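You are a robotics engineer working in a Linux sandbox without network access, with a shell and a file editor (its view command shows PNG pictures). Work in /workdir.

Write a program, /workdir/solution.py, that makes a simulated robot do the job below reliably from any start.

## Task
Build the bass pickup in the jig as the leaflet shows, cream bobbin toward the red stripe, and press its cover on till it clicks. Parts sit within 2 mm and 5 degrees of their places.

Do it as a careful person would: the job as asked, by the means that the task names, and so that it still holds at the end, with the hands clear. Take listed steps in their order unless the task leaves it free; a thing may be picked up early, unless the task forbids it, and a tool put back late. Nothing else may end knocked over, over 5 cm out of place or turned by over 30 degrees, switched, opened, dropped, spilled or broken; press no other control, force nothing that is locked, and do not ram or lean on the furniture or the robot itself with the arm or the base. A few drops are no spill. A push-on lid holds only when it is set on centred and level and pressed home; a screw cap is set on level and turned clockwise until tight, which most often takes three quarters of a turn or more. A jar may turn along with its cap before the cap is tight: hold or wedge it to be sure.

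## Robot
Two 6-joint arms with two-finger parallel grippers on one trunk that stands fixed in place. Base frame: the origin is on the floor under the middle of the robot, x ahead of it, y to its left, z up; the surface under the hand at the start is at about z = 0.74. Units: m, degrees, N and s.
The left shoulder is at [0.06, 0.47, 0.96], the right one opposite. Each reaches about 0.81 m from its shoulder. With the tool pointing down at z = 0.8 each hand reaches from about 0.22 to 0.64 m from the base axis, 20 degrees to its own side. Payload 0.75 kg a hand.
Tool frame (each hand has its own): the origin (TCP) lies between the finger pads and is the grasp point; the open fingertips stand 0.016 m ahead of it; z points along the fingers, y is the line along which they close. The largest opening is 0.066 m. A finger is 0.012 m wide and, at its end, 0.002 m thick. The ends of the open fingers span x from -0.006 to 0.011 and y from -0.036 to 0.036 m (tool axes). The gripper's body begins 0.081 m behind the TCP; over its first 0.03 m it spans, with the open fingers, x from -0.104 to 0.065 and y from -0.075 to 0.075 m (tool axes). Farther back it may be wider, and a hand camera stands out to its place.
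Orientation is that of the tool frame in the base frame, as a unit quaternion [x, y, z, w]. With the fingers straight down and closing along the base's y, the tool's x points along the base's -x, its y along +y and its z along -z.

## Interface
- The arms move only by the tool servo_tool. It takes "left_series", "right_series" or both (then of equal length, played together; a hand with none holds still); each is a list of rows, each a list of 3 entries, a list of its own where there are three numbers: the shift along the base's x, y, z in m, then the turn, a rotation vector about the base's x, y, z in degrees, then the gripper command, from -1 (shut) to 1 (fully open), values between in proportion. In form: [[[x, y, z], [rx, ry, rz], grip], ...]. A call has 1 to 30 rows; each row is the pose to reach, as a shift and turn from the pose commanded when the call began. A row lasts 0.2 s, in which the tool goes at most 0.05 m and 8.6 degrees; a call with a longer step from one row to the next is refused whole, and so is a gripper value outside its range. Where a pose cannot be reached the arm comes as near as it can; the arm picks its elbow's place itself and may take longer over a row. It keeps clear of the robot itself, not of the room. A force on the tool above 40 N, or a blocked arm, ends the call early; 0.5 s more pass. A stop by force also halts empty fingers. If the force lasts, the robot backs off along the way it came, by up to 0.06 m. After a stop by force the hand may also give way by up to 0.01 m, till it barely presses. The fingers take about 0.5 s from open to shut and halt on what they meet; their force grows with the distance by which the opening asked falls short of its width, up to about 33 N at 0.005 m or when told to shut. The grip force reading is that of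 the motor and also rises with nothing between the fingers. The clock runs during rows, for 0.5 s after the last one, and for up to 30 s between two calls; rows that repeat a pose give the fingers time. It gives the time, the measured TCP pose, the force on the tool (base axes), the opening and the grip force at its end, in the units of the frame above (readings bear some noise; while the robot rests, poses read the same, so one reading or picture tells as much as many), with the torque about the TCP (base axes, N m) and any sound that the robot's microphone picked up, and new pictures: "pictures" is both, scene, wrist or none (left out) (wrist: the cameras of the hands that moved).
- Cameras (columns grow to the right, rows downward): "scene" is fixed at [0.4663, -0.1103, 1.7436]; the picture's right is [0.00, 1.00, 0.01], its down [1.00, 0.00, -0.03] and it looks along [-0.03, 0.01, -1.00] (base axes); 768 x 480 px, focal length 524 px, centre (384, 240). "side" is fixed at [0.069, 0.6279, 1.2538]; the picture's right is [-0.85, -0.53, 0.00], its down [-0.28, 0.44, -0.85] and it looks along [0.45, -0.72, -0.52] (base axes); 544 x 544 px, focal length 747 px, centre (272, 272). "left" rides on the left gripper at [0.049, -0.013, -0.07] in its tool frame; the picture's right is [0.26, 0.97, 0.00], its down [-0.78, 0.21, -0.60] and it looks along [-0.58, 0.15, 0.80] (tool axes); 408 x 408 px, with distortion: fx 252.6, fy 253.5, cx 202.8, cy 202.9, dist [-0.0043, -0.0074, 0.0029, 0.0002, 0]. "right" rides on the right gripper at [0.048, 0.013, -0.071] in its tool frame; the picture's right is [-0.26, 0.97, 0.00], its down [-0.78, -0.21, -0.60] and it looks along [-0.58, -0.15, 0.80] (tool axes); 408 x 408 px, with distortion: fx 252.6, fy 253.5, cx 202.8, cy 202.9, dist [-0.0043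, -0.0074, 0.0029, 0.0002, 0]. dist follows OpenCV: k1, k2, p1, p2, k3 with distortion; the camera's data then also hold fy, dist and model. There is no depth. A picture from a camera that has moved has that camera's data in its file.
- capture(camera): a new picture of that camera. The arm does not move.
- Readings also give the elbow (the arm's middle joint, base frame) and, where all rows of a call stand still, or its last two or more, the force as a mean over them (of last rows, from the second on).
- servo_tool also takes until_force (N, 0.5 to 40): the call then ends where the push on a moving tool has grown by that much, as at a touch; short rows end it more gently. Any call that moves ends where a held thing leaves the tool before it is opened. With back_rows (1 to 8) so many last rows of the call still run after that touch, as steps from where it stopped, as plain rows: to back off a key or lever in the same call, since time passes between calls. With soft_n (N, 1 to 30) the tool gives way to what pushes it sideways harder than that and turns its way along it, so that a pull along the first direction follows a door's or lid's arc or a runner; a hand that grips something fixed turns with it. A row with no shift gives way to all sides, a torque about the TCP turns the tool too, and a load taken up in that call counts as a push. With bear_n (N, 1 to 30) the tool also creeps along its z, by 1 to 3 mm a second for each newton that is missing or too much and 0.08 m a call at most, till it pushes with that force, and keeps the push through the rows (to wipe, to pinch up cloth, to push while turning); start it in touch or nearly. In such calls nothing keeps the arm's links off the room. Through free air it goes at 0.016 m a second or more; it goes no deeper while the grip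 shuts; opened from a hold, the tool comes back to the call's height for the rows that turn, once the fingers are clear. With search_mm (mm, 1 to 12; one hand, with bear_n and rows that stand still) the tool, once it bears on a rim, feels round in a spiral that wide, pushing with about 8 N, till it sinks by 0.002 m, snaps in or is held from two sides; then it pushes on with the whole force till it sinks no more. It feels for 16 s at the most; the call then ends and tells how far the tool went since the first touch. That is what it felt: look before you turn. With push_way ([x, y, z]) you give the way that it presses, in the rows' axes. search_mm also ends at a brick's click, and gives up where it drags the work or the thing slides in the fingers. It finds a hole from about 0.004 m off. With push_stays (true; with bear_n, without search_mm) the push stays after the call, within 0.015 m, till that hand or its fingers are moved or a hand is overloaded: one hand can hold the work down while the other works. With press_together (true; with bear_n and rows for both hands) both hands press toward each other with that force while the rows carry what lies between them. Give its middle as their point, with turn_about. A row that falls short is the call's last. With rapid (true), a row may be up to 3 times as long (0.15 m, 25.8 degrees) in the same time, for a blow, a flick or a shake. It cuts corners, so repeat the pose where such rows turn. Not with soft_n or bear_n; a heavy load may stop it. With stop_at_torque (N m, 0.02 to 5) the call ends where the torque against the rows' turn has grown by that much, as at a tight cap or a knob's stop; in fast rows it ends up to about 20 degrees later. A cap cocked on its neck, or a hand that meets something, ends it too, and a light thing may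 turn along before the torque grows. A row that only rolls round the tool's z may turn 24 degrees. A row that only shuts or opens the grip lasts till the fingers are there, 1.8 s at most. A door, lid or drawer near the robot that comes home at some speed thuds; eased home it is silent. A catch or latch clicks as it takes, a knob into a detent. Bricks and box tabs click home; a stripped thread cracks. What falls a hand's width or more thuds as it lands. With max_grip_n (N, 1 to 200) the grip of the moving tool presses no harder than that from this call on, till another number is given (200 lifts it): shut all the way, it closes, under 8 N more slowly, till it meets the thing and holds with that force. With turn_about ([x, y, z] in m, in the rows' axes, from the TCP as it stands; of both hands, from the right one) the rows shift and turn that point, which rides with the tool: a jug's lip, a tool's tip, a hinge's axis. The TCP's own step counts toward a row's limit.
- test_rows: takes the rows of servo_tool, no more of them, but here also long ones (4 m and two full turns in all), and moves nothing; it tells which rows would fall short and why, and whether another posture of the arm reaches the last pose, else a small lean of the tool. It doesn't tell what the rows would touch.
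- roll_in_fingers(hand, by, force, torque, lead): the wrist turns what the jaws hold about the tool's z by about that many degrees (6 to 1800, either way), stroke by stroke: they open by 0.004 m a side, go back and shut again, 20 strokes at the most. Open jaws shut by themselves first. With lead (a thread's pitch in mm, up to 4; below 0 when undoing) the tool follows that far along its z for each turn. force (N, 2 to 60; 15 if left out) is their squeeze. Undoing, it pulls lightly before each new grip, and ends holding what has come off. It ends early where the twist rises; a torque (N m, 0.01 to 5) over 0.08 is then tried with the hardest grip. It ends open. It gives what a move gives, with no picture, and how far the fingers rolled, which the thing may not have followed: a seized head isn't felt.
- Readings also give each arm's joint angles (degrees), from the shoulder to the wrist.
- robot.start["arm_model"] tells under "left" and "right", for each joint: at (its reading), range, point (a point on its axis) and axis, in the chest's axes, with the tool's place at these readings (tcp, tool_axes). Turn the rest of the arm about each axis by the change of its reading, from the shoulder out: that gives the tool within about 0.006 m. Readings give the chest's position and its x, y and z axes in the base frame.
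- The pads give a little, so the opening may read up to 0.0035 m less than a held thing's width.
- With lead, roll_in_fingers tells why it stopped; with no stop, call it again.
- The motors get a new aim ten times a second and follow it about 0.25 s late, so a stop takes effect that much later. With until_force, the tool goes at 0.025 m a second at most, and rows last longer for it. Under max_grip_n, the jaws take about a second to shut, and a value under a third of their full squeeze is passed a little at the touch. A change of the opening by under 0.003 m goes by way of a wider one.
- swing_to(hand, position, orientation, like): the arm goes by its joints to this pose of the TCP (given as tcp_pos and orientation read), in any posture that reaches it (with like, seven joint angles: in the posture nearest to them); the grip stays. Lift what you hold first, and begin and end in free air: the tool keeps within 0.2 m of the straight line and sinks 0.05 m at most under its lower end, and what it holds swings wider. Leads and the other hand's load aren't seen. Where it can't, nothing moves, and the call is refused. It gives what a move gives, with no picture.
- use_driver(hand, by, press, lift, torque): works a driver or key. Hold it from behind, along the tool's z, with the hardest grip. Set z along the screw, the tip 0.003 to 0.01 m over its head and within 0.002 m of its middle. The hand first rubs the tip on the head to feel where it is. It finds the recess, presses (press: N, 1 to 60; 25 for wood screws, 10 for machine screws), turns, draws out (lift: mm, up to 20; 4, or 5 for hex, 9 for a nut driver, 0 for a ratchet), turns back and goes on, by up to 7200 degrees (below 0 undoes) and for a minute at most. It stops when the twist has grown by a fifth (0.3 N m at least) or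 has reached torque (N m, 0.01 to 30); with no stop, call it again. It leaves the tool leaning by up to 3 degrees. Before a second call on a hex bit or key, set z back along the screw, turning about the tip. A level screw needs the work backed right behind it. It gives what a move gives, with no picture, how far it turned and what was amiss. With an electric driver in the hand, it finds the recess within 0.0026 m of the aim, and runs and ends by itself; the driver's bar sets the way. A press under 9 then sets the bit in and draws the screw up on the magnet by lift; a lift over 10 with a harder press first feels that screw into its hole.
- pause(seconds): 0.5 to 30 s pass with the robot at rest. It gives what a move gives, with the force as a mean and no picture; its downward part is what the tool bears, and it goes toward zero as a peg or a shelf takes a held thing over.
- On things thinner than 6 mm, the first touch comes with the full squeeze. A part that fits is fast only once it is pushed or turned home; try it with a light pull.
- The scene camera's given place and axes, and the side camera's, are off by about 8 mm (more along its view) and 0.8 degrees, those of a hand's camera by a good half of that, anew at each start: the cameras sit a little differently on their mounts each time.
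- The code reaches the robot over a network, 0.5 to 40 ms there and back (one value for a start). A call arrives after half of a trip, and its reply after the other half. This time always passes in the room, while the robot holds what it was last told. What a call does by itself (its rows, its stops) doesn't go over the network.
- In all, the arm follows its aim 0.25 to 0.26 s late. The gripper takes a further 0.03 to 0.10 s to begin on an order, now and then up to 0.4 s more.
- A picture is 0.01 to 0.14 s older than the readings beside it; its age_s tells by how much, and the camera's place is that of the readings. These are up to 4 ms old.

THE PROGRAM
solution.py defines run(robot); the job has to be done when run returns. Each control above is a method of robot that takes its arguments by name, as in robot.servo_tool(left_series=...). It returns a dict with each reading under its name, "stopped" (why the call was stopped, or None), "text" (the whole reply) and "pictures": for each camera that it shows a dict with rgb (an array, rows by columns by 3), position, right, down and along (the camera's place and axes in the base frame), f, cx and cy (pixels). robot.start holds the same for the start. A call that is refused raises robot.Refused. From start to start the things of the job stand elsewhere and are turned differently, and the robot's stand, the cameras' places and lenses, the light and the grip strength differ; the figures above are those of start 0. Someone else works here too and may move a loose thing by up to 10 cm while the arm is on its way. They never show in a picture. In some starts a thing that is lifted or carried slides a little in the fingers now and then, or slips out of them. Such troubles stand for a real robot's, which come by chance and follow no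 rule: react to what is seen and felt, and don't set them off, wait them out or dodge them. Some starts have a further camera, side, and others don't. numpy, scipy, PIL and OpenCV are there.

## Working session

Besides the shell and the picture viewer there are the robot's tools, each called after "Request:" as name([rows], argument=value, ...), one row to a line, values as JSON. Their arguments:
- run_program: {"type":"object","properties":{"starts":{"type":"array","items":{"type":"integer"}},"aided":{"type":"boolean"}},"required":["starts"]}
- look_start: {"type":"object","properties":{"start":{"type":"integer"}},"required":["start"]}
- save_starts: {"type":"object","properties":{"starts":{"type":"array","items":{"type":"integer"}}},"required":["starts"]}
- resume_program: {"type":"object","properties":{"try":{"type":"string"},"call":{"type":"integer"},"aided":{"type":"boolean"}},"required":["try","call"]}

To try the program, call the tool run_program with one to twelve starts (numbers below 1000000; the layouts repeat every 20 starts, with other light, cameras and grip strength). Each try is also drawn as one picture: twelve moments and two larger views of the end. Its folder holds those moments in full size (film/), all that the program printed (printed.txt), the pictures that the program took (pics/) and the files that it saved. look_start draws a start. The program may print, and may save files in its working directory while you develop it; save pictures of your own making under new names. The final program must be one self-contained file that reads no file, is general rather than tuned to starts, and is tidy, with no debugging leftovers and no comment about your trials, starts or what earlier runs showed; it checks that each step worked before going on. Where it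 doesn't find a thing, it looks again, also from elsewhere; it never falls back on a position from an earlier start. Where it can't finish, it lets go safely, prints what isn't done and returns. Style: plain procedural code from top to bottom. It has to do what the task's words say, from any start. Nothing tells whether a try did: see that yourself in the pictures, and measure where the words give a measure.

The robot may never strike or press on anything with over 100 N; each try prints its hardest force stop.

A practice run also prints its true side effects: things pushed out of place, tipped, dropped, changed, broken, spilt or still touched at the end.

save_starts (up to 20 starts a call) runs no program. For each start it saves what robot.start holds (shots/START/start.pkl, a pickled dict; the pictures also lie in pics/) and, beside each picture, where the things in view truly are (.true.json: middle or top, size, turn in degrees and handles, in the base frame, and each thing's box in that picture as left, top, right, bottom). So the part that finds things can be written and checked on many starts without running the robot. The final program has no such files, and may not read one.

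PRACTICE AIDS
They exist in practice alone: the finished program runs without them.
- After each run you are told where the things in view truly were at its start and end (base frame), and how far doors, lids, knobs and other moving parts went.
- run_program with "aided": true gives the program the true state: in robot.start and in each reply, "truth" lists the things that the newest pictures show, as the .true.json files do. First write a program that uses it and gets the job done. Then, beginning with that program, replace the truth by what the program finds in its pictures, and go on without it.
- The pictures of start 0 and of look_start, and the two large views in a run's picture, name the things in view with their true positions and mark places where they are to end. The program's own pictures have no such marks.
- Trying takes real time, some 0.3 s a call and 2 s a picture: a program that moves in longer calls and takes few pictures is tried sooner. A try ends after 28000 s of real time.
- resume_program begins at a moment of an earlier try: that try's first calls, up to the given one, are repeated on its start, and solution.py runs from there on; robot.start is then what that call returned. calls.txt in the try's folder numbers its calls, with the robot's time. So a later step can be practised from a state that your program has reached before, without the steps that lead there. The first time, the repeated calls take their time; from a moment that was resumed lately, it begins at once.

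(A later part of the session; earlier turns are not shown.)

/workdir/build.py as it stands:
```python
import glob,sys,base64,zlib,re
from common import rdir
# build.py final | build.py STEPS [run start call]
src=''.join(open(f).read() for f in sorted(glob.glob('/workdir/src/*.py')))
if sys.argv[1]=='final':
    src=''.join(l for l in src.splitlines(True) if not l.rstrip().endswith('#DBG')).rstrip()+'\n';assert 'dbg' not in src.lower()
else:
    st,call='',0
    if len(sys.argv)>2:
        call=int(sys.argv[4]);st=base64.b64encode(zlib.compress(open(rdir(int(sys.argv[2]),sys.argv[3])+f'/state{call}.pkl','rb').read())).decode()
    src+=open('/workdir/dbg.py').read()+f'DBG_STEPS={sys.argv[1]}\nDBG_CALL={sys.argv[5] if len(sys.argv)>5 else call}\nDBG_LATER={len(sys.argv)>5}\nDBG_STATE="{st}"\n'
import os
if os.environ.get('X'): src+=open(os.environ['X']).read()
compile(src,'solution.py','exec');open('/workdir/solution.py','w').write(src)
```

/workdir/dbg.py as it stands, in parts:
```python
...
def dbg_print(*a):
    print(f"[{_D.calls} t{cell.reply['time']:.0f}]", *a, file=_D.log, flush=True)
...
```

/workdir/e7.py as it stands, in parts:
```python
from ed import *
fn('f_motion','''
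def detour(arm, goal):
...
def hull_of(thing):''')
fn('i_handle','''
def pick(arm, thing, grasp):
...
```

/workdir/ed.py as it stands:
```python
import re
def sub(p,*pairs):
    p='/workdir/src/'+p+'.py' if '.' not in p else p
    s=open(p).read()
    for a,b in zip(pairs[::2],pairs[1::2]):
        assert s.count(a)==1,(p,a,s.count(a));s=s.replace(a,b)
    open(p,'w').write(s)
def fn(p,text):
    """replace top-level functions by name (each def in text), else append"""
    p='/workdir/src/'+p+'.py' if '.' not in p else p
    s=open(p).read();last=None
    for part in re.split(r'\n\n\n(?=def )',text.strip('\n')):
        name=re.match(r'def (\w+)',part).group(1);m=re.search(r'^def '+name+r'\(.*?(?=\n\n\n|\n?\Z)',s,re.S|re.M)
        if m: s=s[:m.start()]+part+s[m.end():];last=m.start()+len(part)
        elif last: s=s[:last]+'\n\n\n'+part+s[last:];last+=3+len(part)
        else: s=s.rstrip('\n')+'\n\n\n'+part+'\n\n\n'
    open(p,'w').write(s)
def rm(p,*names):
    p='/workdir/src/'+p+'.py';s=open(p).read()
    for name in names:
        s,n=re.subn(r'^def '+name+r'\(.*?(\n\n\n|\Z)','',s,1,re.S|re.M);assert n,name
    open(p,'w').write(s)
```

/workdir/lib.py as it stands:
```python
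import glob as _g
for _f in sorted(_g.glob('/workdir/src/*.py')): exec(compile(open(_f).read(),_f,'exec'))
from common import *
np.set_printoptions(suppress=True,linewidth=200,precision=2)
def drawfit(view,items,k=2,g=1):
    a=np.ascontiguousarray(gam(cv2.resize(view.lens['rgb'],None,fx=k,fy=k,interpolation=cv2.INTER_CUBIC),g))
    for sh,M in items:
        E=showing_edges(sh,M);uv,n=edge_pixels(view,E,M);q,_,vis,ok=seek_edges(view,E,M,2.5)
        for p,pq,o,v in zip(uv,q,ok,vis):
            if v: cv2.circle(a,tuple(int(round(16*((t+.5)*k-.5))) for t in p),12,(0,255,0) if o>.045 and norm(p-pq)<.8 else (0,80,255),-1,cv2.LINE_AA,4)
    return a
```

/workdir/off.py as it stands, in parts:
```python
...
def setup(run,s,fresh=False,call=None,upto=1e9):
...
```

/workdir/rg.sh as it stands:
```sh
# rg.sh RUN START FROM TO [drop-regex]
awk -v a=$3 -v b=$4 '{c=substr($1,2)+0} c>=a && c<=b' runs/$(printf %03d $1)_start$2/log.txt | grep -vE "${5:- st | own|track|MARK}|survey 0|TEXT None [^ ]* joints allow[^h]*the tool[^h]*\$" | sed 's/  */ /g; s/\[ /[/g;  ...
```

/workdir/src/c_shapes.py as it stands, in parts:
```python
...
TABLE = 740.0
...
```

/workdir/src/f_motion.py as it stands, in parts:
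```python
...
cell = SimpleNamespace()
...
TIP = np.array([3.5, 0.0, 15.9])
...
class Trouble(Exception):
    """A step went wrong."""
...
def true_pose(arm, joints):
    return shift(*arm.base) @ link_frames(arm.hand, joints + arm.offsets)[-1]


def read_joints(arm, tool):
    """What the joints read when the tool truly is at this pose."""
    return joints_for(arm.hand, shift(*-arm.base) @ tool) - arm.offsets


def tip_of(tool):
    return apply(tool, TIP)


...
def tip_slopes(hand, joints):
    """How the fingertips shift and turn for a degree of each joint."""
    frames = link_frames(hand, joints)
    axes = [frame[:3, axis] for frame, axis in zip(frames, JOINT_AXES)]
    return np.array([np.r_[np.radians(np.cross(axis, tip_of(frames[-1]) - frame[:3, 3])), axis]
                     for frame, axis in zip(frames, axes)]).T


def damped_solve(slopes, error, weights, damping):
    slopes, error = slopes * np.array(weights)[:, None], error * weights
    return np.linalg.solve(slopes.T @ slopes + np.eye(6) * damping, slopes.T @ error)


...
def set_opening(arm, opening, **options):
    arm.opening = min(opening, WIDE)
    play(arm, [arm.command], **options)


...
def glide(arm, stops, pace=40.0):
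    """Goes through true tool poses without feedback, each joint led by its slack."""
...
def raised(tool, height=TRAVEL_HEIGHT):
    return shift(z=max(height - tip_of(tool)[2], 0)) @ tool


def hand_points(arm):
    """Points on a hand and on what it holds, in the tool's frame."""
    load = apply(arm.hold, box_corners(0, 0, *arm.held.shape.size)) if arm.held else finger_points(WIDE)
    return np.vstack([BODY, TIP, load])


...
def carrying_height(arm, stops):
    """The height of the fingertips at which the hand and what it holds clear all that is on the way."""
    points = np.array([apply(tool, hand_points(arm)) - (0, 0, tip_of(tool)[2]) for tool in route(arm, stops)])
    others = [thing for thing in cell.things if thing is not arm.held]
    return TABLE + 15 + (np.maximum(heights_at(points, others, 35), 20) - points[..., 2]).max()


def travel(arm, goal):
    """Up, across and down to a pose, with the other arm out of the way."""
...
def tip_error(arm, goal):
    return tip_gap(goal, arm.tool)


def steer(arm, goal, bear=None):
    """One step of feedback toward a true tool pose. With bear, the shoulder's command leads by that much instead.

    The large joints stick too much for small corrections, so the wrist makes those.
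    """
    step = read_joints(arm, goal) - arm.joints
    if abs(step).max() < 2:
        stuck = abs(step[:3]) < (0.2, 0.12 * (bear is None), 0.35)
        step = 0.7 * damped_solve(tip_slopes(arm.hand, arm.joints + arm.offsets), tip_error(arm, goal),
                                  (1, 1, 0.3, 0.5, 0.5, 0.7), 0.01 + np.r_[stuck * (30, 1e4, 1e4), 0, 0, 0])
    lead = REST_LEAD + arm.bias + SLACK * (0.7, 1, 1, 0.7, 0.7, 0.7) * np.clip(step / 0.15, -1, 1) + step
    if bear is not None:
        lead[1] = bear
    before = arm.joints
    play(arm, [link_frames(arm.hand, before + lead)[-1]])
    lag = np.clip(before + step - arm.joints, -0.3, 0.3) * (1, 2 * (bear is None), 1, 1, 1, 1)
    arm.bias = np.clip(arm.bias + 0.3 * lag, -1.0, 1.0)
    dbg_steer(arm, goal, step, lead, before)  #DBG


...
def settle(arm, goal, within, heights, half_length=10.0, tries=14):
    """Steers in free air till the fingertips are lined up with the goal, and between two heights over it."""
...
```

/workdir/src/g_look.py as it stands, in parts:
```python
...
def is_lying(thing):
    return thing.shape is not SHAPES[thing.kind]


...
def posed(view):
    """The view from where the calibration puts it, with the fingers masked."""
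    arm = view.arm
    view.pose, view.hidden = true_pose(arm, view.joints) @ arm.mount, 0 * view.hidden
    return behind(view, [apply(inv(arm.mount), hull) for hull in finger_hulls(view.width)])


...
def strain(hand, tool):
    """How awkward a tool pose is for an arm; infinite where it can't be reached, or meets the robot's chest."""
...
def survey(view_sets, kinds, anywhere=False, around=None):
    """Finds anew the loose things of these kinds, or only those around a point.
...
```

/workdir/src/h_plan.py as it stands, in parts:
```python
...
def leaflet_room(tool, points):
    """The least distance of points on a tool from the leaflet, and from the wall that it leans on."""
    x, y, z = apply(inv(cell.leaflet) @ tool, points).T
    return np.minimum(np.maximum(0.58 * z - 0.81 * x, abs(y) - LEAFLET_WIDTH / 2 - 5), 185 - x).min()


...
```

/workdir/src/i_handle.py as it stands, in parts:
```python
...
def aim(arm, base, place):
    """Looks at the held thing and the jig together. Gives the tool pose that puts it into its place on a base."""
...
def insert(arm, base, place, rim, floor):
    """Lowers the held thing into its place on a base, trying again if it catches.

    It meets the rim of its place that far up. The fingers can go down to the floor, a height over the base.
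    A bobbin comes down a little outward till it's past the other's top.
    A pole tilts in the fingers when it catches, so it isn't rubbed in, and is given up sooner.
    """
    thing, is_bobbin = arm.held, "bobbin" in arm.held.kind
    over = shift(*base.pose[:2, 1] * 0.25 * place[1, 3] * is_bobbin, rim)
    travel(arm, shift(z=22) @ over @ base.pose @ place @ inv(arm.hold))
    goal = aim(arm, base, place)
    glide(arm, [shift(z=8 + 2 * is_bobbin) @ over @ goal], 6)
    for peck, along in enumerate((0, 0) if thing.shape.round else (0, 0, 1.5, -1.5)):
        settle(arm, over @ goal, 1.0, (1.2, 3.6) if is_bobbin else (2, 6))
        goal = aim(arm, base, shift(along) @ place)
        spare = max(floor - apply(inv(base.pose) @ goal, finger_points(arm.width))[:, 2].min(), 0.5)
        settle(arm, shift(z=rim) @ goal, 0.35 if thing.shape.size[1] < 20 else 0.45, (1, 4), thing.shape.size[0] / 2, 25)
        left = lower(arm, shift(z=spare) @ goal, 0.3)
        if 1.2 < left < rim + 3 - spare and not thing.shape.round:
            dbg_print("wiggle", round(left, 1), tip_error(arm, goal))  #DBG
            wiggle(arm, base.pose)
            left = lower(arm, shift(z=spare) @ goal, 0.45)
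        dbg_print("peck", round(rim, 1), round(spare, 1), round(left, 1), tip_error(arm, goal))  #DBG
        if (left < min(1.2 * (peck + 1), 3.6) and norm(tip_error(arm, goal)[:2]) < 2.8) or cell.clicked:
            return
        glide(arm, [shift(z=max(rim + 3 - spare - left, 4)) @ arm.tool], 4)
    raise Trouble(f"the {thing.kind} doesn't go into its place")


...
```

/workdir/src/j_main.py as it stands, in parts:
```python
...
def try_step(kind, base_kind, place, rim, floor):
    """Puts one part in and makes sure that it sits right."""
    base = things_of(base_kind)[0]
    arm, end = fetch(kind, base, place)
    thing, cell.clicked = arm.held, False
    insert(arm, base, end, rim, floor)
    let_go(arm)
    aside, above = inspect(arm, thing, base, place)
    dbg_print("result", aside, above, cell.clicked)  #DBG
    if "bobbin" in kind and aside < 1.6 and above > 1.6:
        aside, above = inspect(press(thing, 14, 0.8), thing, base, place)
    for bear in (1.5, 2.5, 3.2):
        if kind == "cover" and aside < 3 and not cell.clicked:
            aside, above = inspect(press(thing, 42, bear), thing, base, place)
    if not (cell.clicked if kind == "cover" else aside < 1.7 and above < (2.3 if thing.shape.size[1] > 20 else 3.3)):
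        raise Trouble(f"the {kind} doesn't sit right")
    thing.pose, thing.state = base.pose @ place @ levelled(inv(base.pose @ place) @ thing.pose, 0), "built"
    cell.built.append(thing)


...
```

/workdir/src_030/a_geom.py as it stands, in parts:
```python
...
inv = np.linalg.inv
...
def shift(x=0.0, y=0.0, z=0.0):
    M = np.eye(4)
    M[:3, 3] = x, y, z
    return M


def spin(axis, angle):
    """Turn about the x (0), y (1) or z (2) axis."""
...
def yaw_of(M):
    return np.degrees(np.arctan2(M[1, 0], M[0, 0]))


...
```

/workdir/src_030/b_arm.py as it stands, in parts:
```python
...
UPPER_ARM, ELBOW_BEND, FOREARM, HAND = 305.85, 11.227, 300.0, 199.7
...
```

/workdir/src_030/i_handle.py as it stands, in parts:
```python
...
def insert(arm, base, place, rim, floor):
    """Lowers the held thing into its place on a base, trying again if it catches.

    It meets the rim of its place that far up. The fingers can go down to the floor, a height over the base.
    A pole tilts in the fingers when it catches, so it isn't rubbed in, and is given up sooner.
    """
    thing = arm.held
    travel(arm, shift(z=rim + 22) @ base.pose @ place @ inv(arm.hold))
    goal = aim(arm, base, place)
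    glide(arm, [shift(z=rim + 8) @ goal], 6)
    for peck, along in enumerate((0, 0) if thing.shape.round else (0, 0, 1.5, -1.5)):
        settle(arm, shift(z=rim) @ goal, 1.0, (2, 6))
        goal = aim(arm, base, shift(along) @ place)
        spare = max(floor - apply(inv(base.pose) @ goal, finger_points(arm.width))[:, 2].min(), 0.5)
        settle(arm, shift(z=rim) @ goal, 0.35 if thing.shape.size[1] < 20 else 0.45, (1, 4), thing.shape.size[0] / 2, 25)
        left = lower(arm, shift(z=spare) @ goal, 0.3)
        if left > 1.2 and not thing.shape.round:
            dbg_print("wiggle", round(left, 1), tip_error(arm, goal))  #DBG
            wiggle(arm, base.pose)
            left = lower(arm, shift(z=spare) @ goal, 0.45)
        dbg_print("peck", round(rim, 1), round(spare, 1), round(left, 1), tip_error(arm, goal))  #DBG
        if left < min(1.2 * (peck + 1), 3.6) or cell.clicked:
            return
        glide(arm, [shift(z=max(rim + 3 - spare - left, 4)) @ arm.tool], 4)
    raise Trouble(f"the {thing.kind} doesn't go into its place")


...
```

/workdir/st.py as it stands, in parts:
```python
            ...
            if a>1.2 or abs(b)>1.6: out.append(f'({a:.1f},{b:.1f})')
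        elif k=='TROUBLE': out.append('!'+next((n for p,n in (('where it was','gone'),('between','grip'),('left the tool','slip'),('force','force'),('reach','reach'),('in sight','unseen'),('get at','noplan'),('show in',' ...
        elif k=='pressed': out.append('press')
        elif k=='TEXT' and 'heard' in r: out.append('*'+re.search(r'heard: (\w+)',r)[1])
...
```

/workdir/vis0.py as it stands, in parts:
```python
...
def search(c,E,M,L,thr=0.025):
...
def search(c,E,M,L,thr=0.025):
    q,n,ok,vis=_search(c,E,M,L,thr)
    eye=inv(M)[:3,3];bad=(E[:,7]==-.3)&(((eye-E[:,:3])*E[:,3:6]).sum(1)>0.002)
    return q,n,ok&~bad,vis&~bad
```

```bash
cd /workdir && cat > t62.py <<'E'
from off import *
import lib,time
lib.dbg_spotted=lambda S:print([f"{'L'*is_lying(t)}{t.pose[2,3]-TABLE:.0f}({t.pose[0,3]:.0f},{t.pose[1,3]:.0f},{yaw_of(t.pose):.0f}){t.score:.2f}" for t in sorted(S,key=lambda t:-t.score)[:5]])
for s,c,n0,n1 in ((49,384,138,176),(50,326,168,204),(45,288,146,182)):
    V=setup(30,s,call=c,upto=n1)
    S=[posed(v) for n,v in V.items() if n>=n0 and v.tag=='survey']
    for i in (0,12,24):
        t0=time.time();survey([S[i:i+12]],['cream bobbin'],anywhere=True);print(s,round(time.time()-t0))
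E
python t62.py; python build.py 6 30 49 384 404; sed -n 403,407p runs/030_start49/calls.txt
```

```text
['0(495,422,83)0.88', '0(497,439,83)0.60', '0(493,405,83)0.57', '12(370,300,89)0.24', '12(371,238,89)0.18']
49 5
['L0(492,412,80)0.93', 'L0(488,388,80)0.70', 'L0(476,-33,-2)0.42', '14(348,-167,150)0.14']
49 5
['L0(491,409,80)0.90', 'L0(488,390,80)0.72', 'L0(495,434,80)0.70', '14(346,-164,151)0.15']
49 6
['L0(523,92,133)0.91', 'L0(538,76,133)0.70', 'L0(506,110,133)0.67', '26(455,-36,95)0.18']
50 6
['L0(524,91,133)0.91', 'L0(538,76,133)0.70', 'L0(506,110,133)0.67']
50 7
['L0(524,91,133)0.91', 'L0(506,110,133)0.72', 'L0(538,76,133)0.70', '26(455,-35,86)0.20']
50 7
['L-0(408,-130,84)0.73', 'L-0(406,-152,84)0.70', 'L-0(410,-108,85)0.52', '12(370,45,86)0.21', '12(370,113,87)0.20']
45 7
['L-0(407,-143,84)0.84', 'L-0(409,-122,84)0.67', 'L-0(404,-166,84)0.61', '12(371,49,91)0.23', '12(368,111,90)0.22']
45 7
['L-0(407,-143,84)0.80', 'L-0(409,-122,84)0.62', 'L-0(404,-166,84)0.59', '12(369,114,89)0.21', '12(371,49,92)0.20']
45 7
403 549.8 s servo_tool
404 551.5 s servo_tool
405 552.2 s swing_to
406 554.3 s servo_tool
407 555.4 s pause
```

Request:
resume_program(try="030_start49", call=404)

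```text
start 49: the program ran to its end; ended at 743 s after 158 calls; force stops 0; side effects: none; picture: runs/031_start49/film.png
truly, at the start (base frame, m): pickup base plate middle [0.305, -0.197, 0.759], turned 60.0 degrees; ferrite bar middle [0.387, -0.186, 0.757], turned -118.0 degrees; spacer strip middle [0.418, -0.202, 0.757], turned -118.0 degrees; spacer strip middle [0.445, -0.217, 0.757], turned -118.0 degrees; cream bobbin middle [0.534, 0.426, 0.746], turned -90.0 degrees; gold pole piece middle [0.301, 0.047, 0.752], turned 28.0 degrees; gold pole piece middle [0.658, 0.296, 0.752], turned -130.0 degrees; gold pole piece middle [0.289, 0.274, 0.752], turned -82.0 degrees; gold pole piece middle [0.304, 0.239, 0.752], turned -155.0 degrees; gold pole piece middle [0.468, 0.274, 0.752], turned 42.0 degrees; black bobbin middle [0.507, 0.163, 0.746], turned -15.0 degrees; silver pole piece middle [0.301, 0.166, 0.752], turned 46.0 degrees; silver pole piece middle [0.463, 0.22, 0.752], turned -136.0 degrees; silver pole piece middle [0.382, 0.027, 0.752], turned -48.0 degrees; silver pole piece middle [0.354, 0.085, 0.752], turned -30.0 degrees; silver pole piece middle [0.346, 0.057, 0.752], turned 43.0 degrees
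truly, at the end (base frame, m): pickup base plate middle [0.477, 0.06, 0.766], turned -90.0 degrees; ferrite bar middle [0.478, 0.059, 0.763], turned 90.0 degrees; spacer strip middle [0.496, 0.059, 0.763], turned 90.0 degrees; spacer strip middle [0.46, 0.059, 0.763], turned 90.0 degrees; cream bobbin middle [0.467, 0.059, 0.773], turned -90.0 degrees; gold pole piece middle [0.301, 0.047, 0.752], turned 28.0 degrees; gold pole piece middle [0.658, 0.296, 0.752], turned -130.0 degrees; gold pole piece middle [0.289, 0.274, 0.752], turned -82.0 degrees; gold pole piece middle [0.304, 0.239, 0.752], turned -155.0 degrees; gold pole piece middle [0.468, 0.274, 0.752], turned 42.0 degrees; black bobbin middle [0.488, 0.06, 0.773], turned -90.0 degrees; silver pole piece middle [0.301, 0.166, 0.752], turned 46.0 degrees; silver pole piece middle [0.463, 0.22, 0.752], turned -136.0 degrees; silver pole piece middle [0.382, 0.027, 0.752], turned -48.0 degrees; silver pole piece middle [0.354, 0.085, 0.752], turned -30.0 degrees; silver pole piece middle [0.346, 0.057, 0.752], turned 43.0 degrees
Trying again: the cream bobbin isn't where it was.
The pickup is built, and its cover has clicked on.
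```

```bash
cd /workdir && W=170 ./rg.sh 31 49 400 600; rm -f v/a.png; python sv.py 31 49 'locate|seated' 4 1.2
```

```text
404 plan cream bobbin 0.4 left [-7. 0 25. -19. 0 179.] [465. 56. 766. 0 0 -90.] True
410 #1 locate cream bobbin 85/164 [-7.61 9.3 3.35 39.33 1.76 -4.03]
410 TROUBLE the cream bobbin isn't where it was
449 survey Lcrea0(492,409,80):0.90
449 plan cream bobbin 0.3 left [3. 0 28. 0 0 0.] [355. -20. 746. -34. -34. 85.] True
453 #14 locate cream bobbin 109/122 [1.44 0.25 0.17 0.01 0.01 0.1]
461 gripped 12.5 25.6 [-0.11 -0.42 1.08 0.05 0.04 0.12]
474 plan cream bobbin 0.6 left [7. 0 25. 0 12. 0.] [465. 56. 766. 0 0 90.] True
480 #15 locate cream bobbin 164/164 [1.05 3.02 -0.05 0 -0.03 -0.13]
485 gripped 20.9 22.3 [-0.28 0.23 -0.47 -0.27 0.12 0.08]
488 #16 fresh cream bobbin 148/148 [0.52 -0.15 -0.08 -0.07 -0.03 0.35]
491 slide [-0.01 -0.01 -0.01 -0.07 -0.03 -0.]
491 #17 hold cream bobbin 141/148 [-0.01 -0.01 -0.01 -0.07 -0.03 -0.]
508 slide [-0.03 0.01 0.02 0.02 0.22 -0.04]
508 #19 hold cream bobbin 144/148 [-0.03 0.01 0.02 0.02 0.22 -0.04]
535 peck 7.2 3.0 -0.4 [-0.01 -0.58 -2.61 -0.24 0.39 -0.12]
541 #22 seated cream bobbin 157/164 [-0.32 -0.89 1.52 0.02 -0.17 -0.21]
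541 result 1.1399192766955768 1.6684891104443431 False
555 pressed -2.4726867794566942
560 #24 seated cream bobbin 160/164 [-0.58 -1.12 0.62 -0.03 -0.37 -0.25]
```

View /workdir/v/a.png

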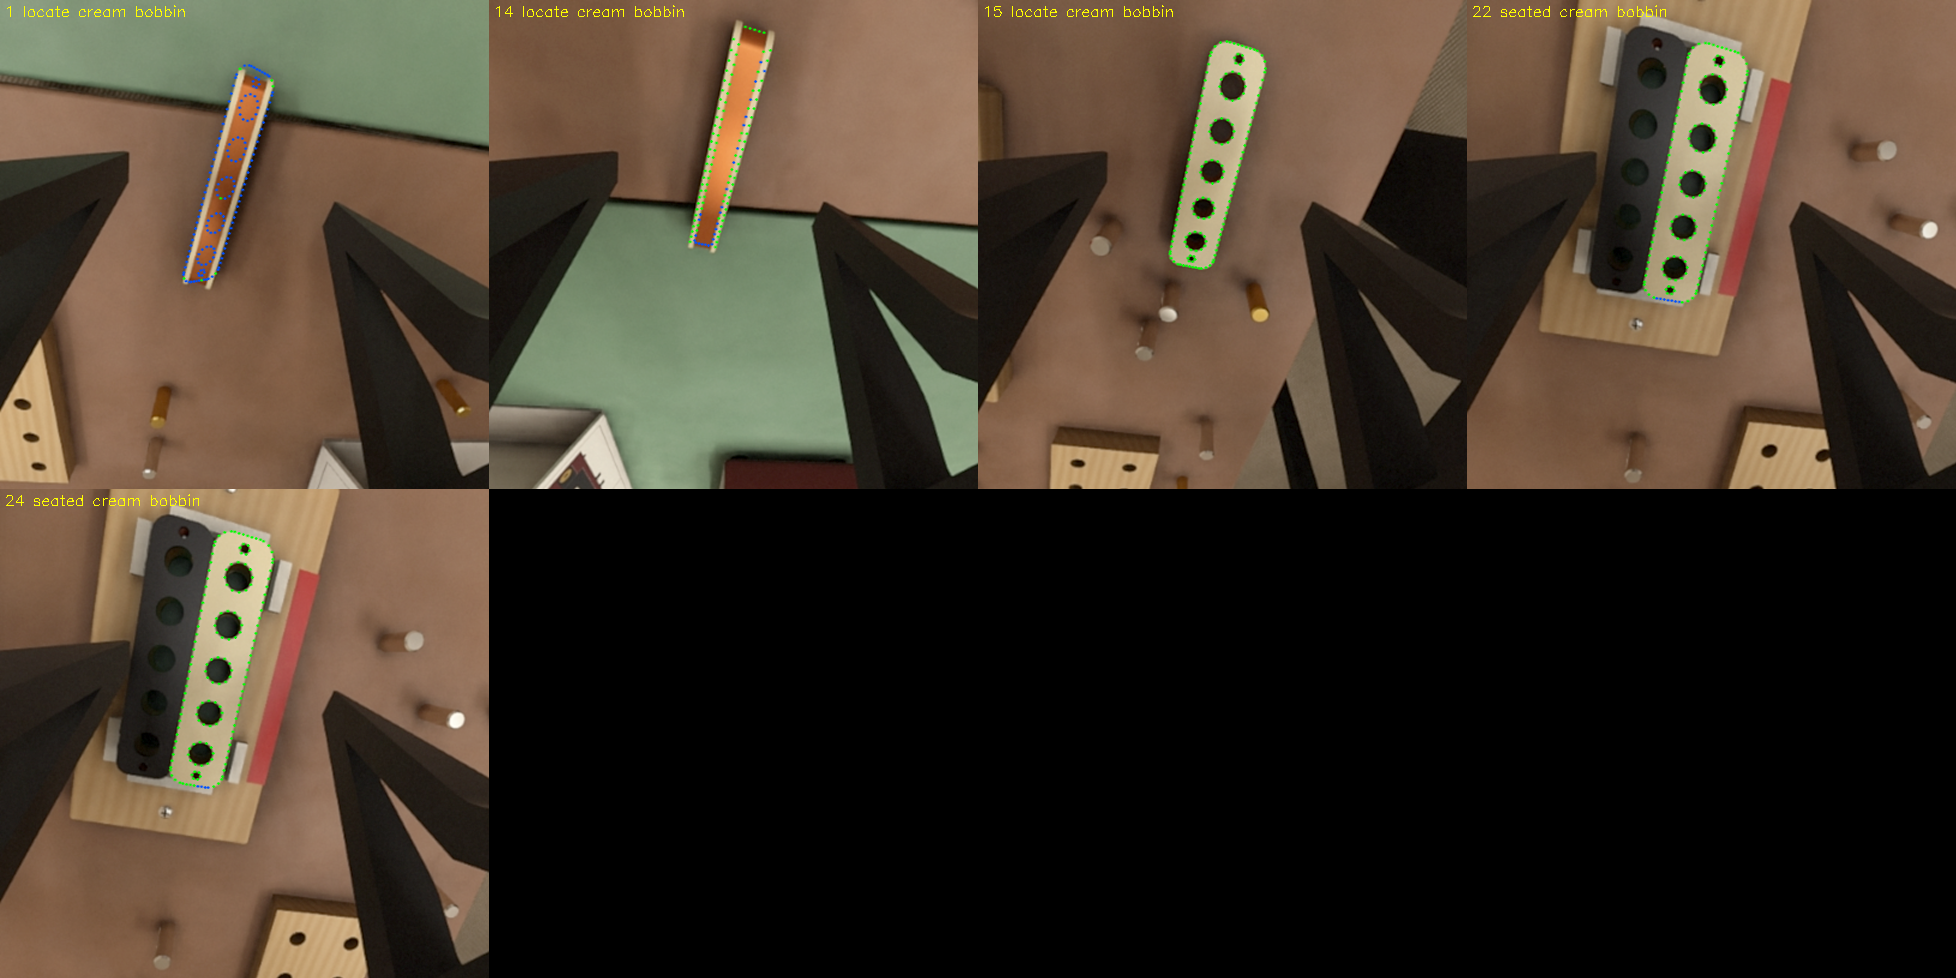

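```bash
cd /workdir && cat > so.py <<'E'
import sys,glob,re,numpy as np,collections
np.set_printoptions(suppress=True,precision=2,linewidth=200)
D=collections.defaultdict(list)
for d in sorted(glob.glob(f'/workdir/runs/{sys.argv[1]}_start*')):
    last=None;cnt=collections.Counter()
    for l in open(d+'/log.txt'):
        m=re.search(r'seated (.*) (\d+)/(\d+) \[(.*)\]',l)
        if m: last=(m[1],[int(m[2])/int(m[3])]+[float(x) for x in m[4].split()])
        if 'TROUBLE' in l: last=None
        if 'MARK' in l and last: D[last[0]+str(cnt[last[0]])].append(last[1]);cnt[last[0]]+=1;last=None
for k,v in D.items(): v=np.array(v);print(k.ljust(14),len(v),'min share %.2f'%v[:,0].min(),v.mean(0)[1:],v.std(0)[1:])
E
python so.py 030; W=110 ./rg.sh 31 49 491 536 own | cut -c1-100
```

```text
base plate0    12 min share 0.79 [-0.01  0.14  0.16 -0.35 -0.09  0.09] [0.32 0.2  0.18 0.2  0.3  0.11]
ferrite bar0   12 min share 0.97 [-0.32 -0.07  0.62  0.    0.13 -0.08] [0.19 0.27 0.5  0.   0.12 0.25]
spacer0        12 min share 1.00 [-0.2   0.11  0.38  0.   -0.02 -0.03] [0.31 0.26 0.21 0.   0.19 0.13]
spacer1        12 min share 1.00 [-0.29  0.29  0.55  0.   -0.03 -0.06] [0.23 0.3  0.27 0.   0.14 0.13]
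black bobbin0  12 min share 0.72 [ 0.04 -0.1   0.6  -0.72  0.03 -0.  ] [0.39 0.2  0.16 0.21 0.24 0.12]
cream bobbin0  9 min share 0.92 [ 0.12 -0.54  0.62 -0.05 -0.01  0.03] [0.34 0.49 0.31 0.21 0.41 0.21]
silver pole0   8 min share 0.58 [-0.09 -0.05 -0.    0.    0.    0.  ] [0.24 0.39 0.   0.   0.   0.  ]
silver pole1   8 min share 0.56 [-0.12 -0.04 -0.    0.    0.    0.  ] [0.2  0.25 0.   0.   0.   0.  ]
silver pole2   8 min share 0.62 [-0.08 -0.26 -0.    0.    0.    0.  ] [0.23 0.22 0.   0.   0.   0.  ]
silver pole3   8 min share 0.54 [ 0.01 -0.09  0.    0.    0.    0.  ] [0.24 0.27 0.   0.   0.   0.  ]
silver pole4   8 min share 0.54 [ 0.28 -0.14  0.    0.    0.    0.  ] [0.43 0.18 0.01 0.   0.   0.  ]
gold pole0     8 min share 0.56 [-0.24 -0.2   0.    0.    0.    0.  ] [0.19 0.39 0.   0.   0.   0.  ]
gold pole1     8 min share 0.56 [ 0.04 -0.52  0.    0.    0.    0.  ] [0.43 0.55 0.01 0.   0.   0.  ]
gold pole2     8 min share 0.50 [-0.12 -0.11  0.    0.    0.    0.  ] [0.29 0.19 0.01 0.   0.   0.  ]
gold pole3     8 min share 0.58 [ 0.19 -0.1  -0.01  0.    0.    0.  ] [0.24 0.26 0.01 0.   0.   0.  ]
gold pole4     7 min share 0.60 [ 0.26 -0.07  0.    0.    0.    0.  ] [0.35 0.28 0.   0.   0.   0.  ]
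cover0         7 min share 0.97 [ 0.86 -0.24  0.5  -0.05 -0.06  0.11] [0.73 0.8  0.11 0.42 0.09 0.08]
491 slide [-0.01 -0.01 -0.01 -0.07 -0.03 -0.]
491 #17 hold cream bobbin 141/148 [-0.01 -0.01 -0.01 -0.07 -0.03 -0.]
491 #18 track 90/128 [-0.59 0.41 0.04 -0.23 0.02 0.05]
493 st [2.32 -1.93 2.23 -0.48 -0.6 0.1] z44.3 lead [0.36 -0.4] Fz 1.8
494 st [0.67 -0.28 1.84 -0.01 -0.12 0.14] z44.7 lead [-2.5 -0.39] Fz -1.9
495 st [-0.14 -0.19 1.85 -0.02 0.15 0.19] z44.7 lead [-1.4 -0.4] Fz -1.0
496 st [-0.24 0.06 1.86 0.08 0.11 -0.05] z44.6 lead [-1.4 -0.4] Fz -0.2
497 st [-0.15 0.06 1.86 0.07 0.1 -0.05] z44.6 lead [-1.4 -0.4] Fz 0.2
498 st [-0.11 0.02 1.95 0.08 0.1 -0.06] z44.6 lead [-1.4 -0.41] Fz 0.0
499 st [-0.11 -0.07 1.95 0.07 0.1 -0.06] z44.6 lead [-1.39 -0.42] Fz -0.8
500 st [-0.11 -0.07 1.95 0.07 0.1 -0.06] z44.6 lead [-1.39 -0.42] Fz -0.1
501 st [-0.11 -0.07 2.05 0.07 0.09 -0.06] z44.5 lead [-1.39 -0.42] Fz -0.4
502 st [-0.11 -0.07 2.05 0.07 0.09 -0.06] z44.5 lead [-1.39 -0.42] Fz -0.1
503 st [-0.04 -0.07 2.05 0.07 0.07 -0.09] z44.5 lead [-1.39 -0.42] Fz -0.5
504 st [-0.05 -0.16 2.06 0.06 0.06 -0.09] z44.5 lead [-1.39 -0.42] Fz -0.5
505 st [-0.05 -0.16 2.06 0.06 0.06 -0.09] z44.5 lead [-1.39 -0.43] Fz -0.9
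506 st [-0.05 -0.16 2.06 0.06 0.06 -0.09] z44.5 lead [-1.39 -0.43] Fz -0.4
508 slide [-0.03 0.01 0.02 0.02 0.22 -0.04]
508 #19 hold cream bobbin 144/148 [-0.03 0.01 0.02 0.02 0.22 -0.04]
508 #20 track 115/146 [0.2 0 -0.12 -0.19 0 -0.02]
509 st [2.42 0.19 1.46 0.21 0.08 0.03] z45.0 lead [-0.01 -1.76] Fz 0.6
510 st [-0.3 1.11 -4.25 0.02 0.28 0.09] z50.7 lead [-1.15 -1.68] Fz -0.1
511 st [-0.82 0.91 -3.46 -0.07 0.47 0.14] z49.9 lead [0.13 -0.43] Fz 5.1
512 st [-0.9 0.9 -3.46 -0.06 0.48 0.14] z49.9 lead [0.22 -0.44] Fz 5.7
513 st [-0.9 0.89 -3.37 -0.07 0.47 0.14] z49.8 lead [0.36 -0.44] Fz 7.4
514 st [-0.92 0.93 -3.33 -0.05 0.44 0.09] z49.8 lead [0.49 -0.44] Fz 8.0
515 st [-0.95 0.99 -3.27 -0.01 0.38 0.06] z49.7 lead [0.62 -0.43] Fz 8.1
516 st [-0.99 1.01 -3.28 0 0.32 -0.05] z49.7 lead [0.73 -0.42] Fz 9.7
517 st [-0.99 1.01 -3.28 0 0.32 -0.05] z49.7 lead [0.85 -0.4] Fz 10.1
518 st [-0.9 0.95 -3.19 -0.1 0.2 0.] z49.6 lead [0.98 -0.4] Fz 11.0
519 st [-1.01 1.07 -3.08 -0.03 0.19 -0.05] z49.5 lead [-0.33 0.66] Fz 11.7
520 st [-1.04 1.11 -3.06 -0.01 0.22 -0.05] z49.5 lead [-0.33 0.73] Fz 11.3
521 st [-1.15 1.12 -3.09 0.02 0.26 -0.07] z49.5 lead [-0.32 0.82] Fz 12.3
522 st [-1.25 1.13 -3. 0.08 0.34 -0.09] z49.4 lead [-0.31 0.91] Fz 13.3
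523 st [-1.29 1.15 -2.99 0.12 0.4 -0.03] z49.4 lead [1.07 0.02] Fz 14.3
524 st [-1.36 1.15 -2.9 0.17 0.35 -0.08] z49.3 lead [1.2 -0.] Fz 16.0
525 st [-0.93 1.15 -1.86 0.23 0.27 -0.17] z48.3 lead [1.19 -0.] Fz 12.4
526 st [-0.83 1.14 -1.58 0.22 0.26 -0.16] z48.0 lead [0.86 -0.05] Fz 11.1
527 st [2.17 -0.33 1.72 -0.45 -0.4 0.1] z44.7 lead [-0.15 -0.05] Fz 1.4
528 st [1.74 -1.61 1.87 -0.77 -0.26 0.22] z44.6 lead [-1.38 -0.03] Fz -1.4
529 st [1.37 -1.48 1.67 -0.76 -0.23 0.05] z44.8 lead [-1.37 -0.03] Fz 0.1
530 st [1.28 -1.34 1.68 -0.72 -0.2 0.04] z44.8 lead [-1.33 -0.01] Fz -0.3
531 st [1.32 -0.91 1.75 -0.68 -0.17 0.05] z44.7 lead [-1.41 -0.02] Fz -0.7
532 st [-0.21 -0.25 1.45 -0.48 0.21 -0.] z45.0 lead [-1.59 -0.] Fz 0.3
533 st [0.33 0.2 1.64 -0.29 0.09 0.07] z44.8 lead [-1.15 -0.] Fz 0.3
534 st [1.15 -1.24 3.4 -0.49 0.07 -0.02] z39.9 lead [-0.35 0.83] Fz 2.1
535 st [-0.01 -0.58 0.41 -0.24 0.39 -0.12] z39.3 lead [-0.34 -0.12] Fz 1.6
535 peck 7.2 3.0 -0.4 [-0.01 -0.58 -2.61 -0.24 0.39 -0.12]
536 st [0.13 -0.04 0.16 -0.03 -0.04 0.01] z39.2 lead [-1.15 -0.16] Fz 1.6
```

```bash
cd /workdir && cat > e8.py <<'E'
from ed import *
sub('f_motion','''    step = read_joints(arm, goal) - arm.joints
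    if abs(step).max() < 2:
        stuck = abs(step[:3]) < (0.2, 0.12 * (bear is None), 0.35)
        step = 0.7 * damped_solve(tip_slopes(arm.hand, arm.joints + arm.offsets), tip_error(arm, goal),
''','''    step, error = read_joints(arm, goal) - arm.joints, tip_error(arm, goal)
    if abs(step).max() < 2:
        stuck = abs(step[:3]) < (0.2, 0, 0.25 / np.sin(np.radians(arm.joints[2] - 5) / 2))
        stuck[1] = stuck[2] and bear is None and abs(error[2]) < 0.8
        step = 0.7 * damped_solve(tip_slopes(arm.hand, arm.joints + arm.offsets), error,
''')
sub('i_handle','''    over = shift(*base.pose[:2, 1] * 0.25 * place[1, 3] * is_bobbin, rim)
    travel(arm, shift(z=22) @ over @ base.pose @ place @ inv(arm.hold))
    goal = aim(arm, base, place)
    glide(arm, [shift(z=8 + 2 * is_bobbin) @ over @ goal], 6)
''','''    travel(arm, shift(z=rim + 22) @ base.pose @ place @ inv(arm.hold))
    goal = aim(arm, base, place)
    swing = -0.75 * np.sign(base.pose[:3, 1] @ goal[:3, 1]) * crowded
    outward = shift(z=-HAND) @ spin(0, swing) @ shift(z=HAND)
    glide(arm, [shift(z=rim + 8 + 2 * crowded) @ goal @ outward], 6)
''','thing, is_bobbin = arm.held, "bobbin" in arm.held.kind','thing, crowded = arm.held, arm.held.kind == "cream bobbin"',
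"A bobbin comes down a little outward till it's past the other's top.","The wrist swings the second bobbin a little outward till it's past the top of the first.",
'settle(arm, over @ goal, 1.0, (1.2, 3.6) if is_bobbin else (2, 6))','settle(arm, shift(z=rim) @ goal @ outward, 1.0, (1, 3.6) if crowded else (2, 6))',
'''0.45, (1, 4), thing.shape.size[0] / 2, 25)''','''0.45, (1 - 0.4 * crowded, 4),
               thing.shape.size[0] / 2, 25)''')
sub('j_main','aside < 1.6 and above > 1.6','aside < 2 and above > 1.8','aside < 1.7 and','aside < 2 and')
sub('st.py',"('missed','miss')","('close on','miss')","elif k=='pressed'","elif k=='DROP': out.append('DROP'+r.split()[0])\n        elif k=='NEARLEAF': out.append('LEAF'+r.split()[0])\n        elif k=='survey' and c>100: out.append('{'+' '.join(w[:w.index('(')]+w[-3:] for w in r.split() if w[0]=='L' or w[4]!='0' or float(w[-4:])<.7)+'}')\n        elif k=='pressed'")
E
python e8.py; cat > x_drop.py <<'E'
import os
_insert = insert
_R = SimpleNamespace(rng=None, done=set())
def insert(arm, base, place, rim, floor):
    _R.rng = _R.rng or np.random.default_rng(int(abs(arm.offsets.sum()) * 1e6))
    k = len(cell.built)
    if k not in _R.done:
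        _R.done.add(k)
        if _R.rng.random() < DROP_P[k]:
            goal = shift(z=rim + 22) @ base.pose @ place @ inv(arm.hold)
            u = _R.rng.random(); h = carrying_height(arm, [goal])
            mid = raised(true_pose(arm, arm.joints + u * (read_joints(arm, goal) - arm.joints)), h)
            roll = _R.rng.uniform(-1, 1) * DROP_ROLL[k]
            rolled = mid @ shift(*TIP) @ spin(0, roll) @ shift(*-TIP)
            if strain(arm.hand, rolled) < 3 and leaflet_room(rolled, hand_points(arm)) > 15: mid = rolled
            if leaflet_room(mid, hand_points(arm)) > 10:
                travel(arm, mid); set_opening(arm, arm.span + 8); glide(arm, [shift(z=5) @ arm.tool]); set_opening(arm, 0)
                dbg_print('DROP', round(u, 1), round(roll), tip_of(arm.tool))
                raise Trouble('test drop')
    return _insert(arm, base, place, rim, floor)
DROP_P = [.4, .6, .6, .5, .7, .5] + [0] * 11
DROP_ROLL = [8, 30, 25, 25, 35, 35] + [15] * 10 + [8]
E
X=x_drop.py python build.py 6
```

```text
(no output)
```

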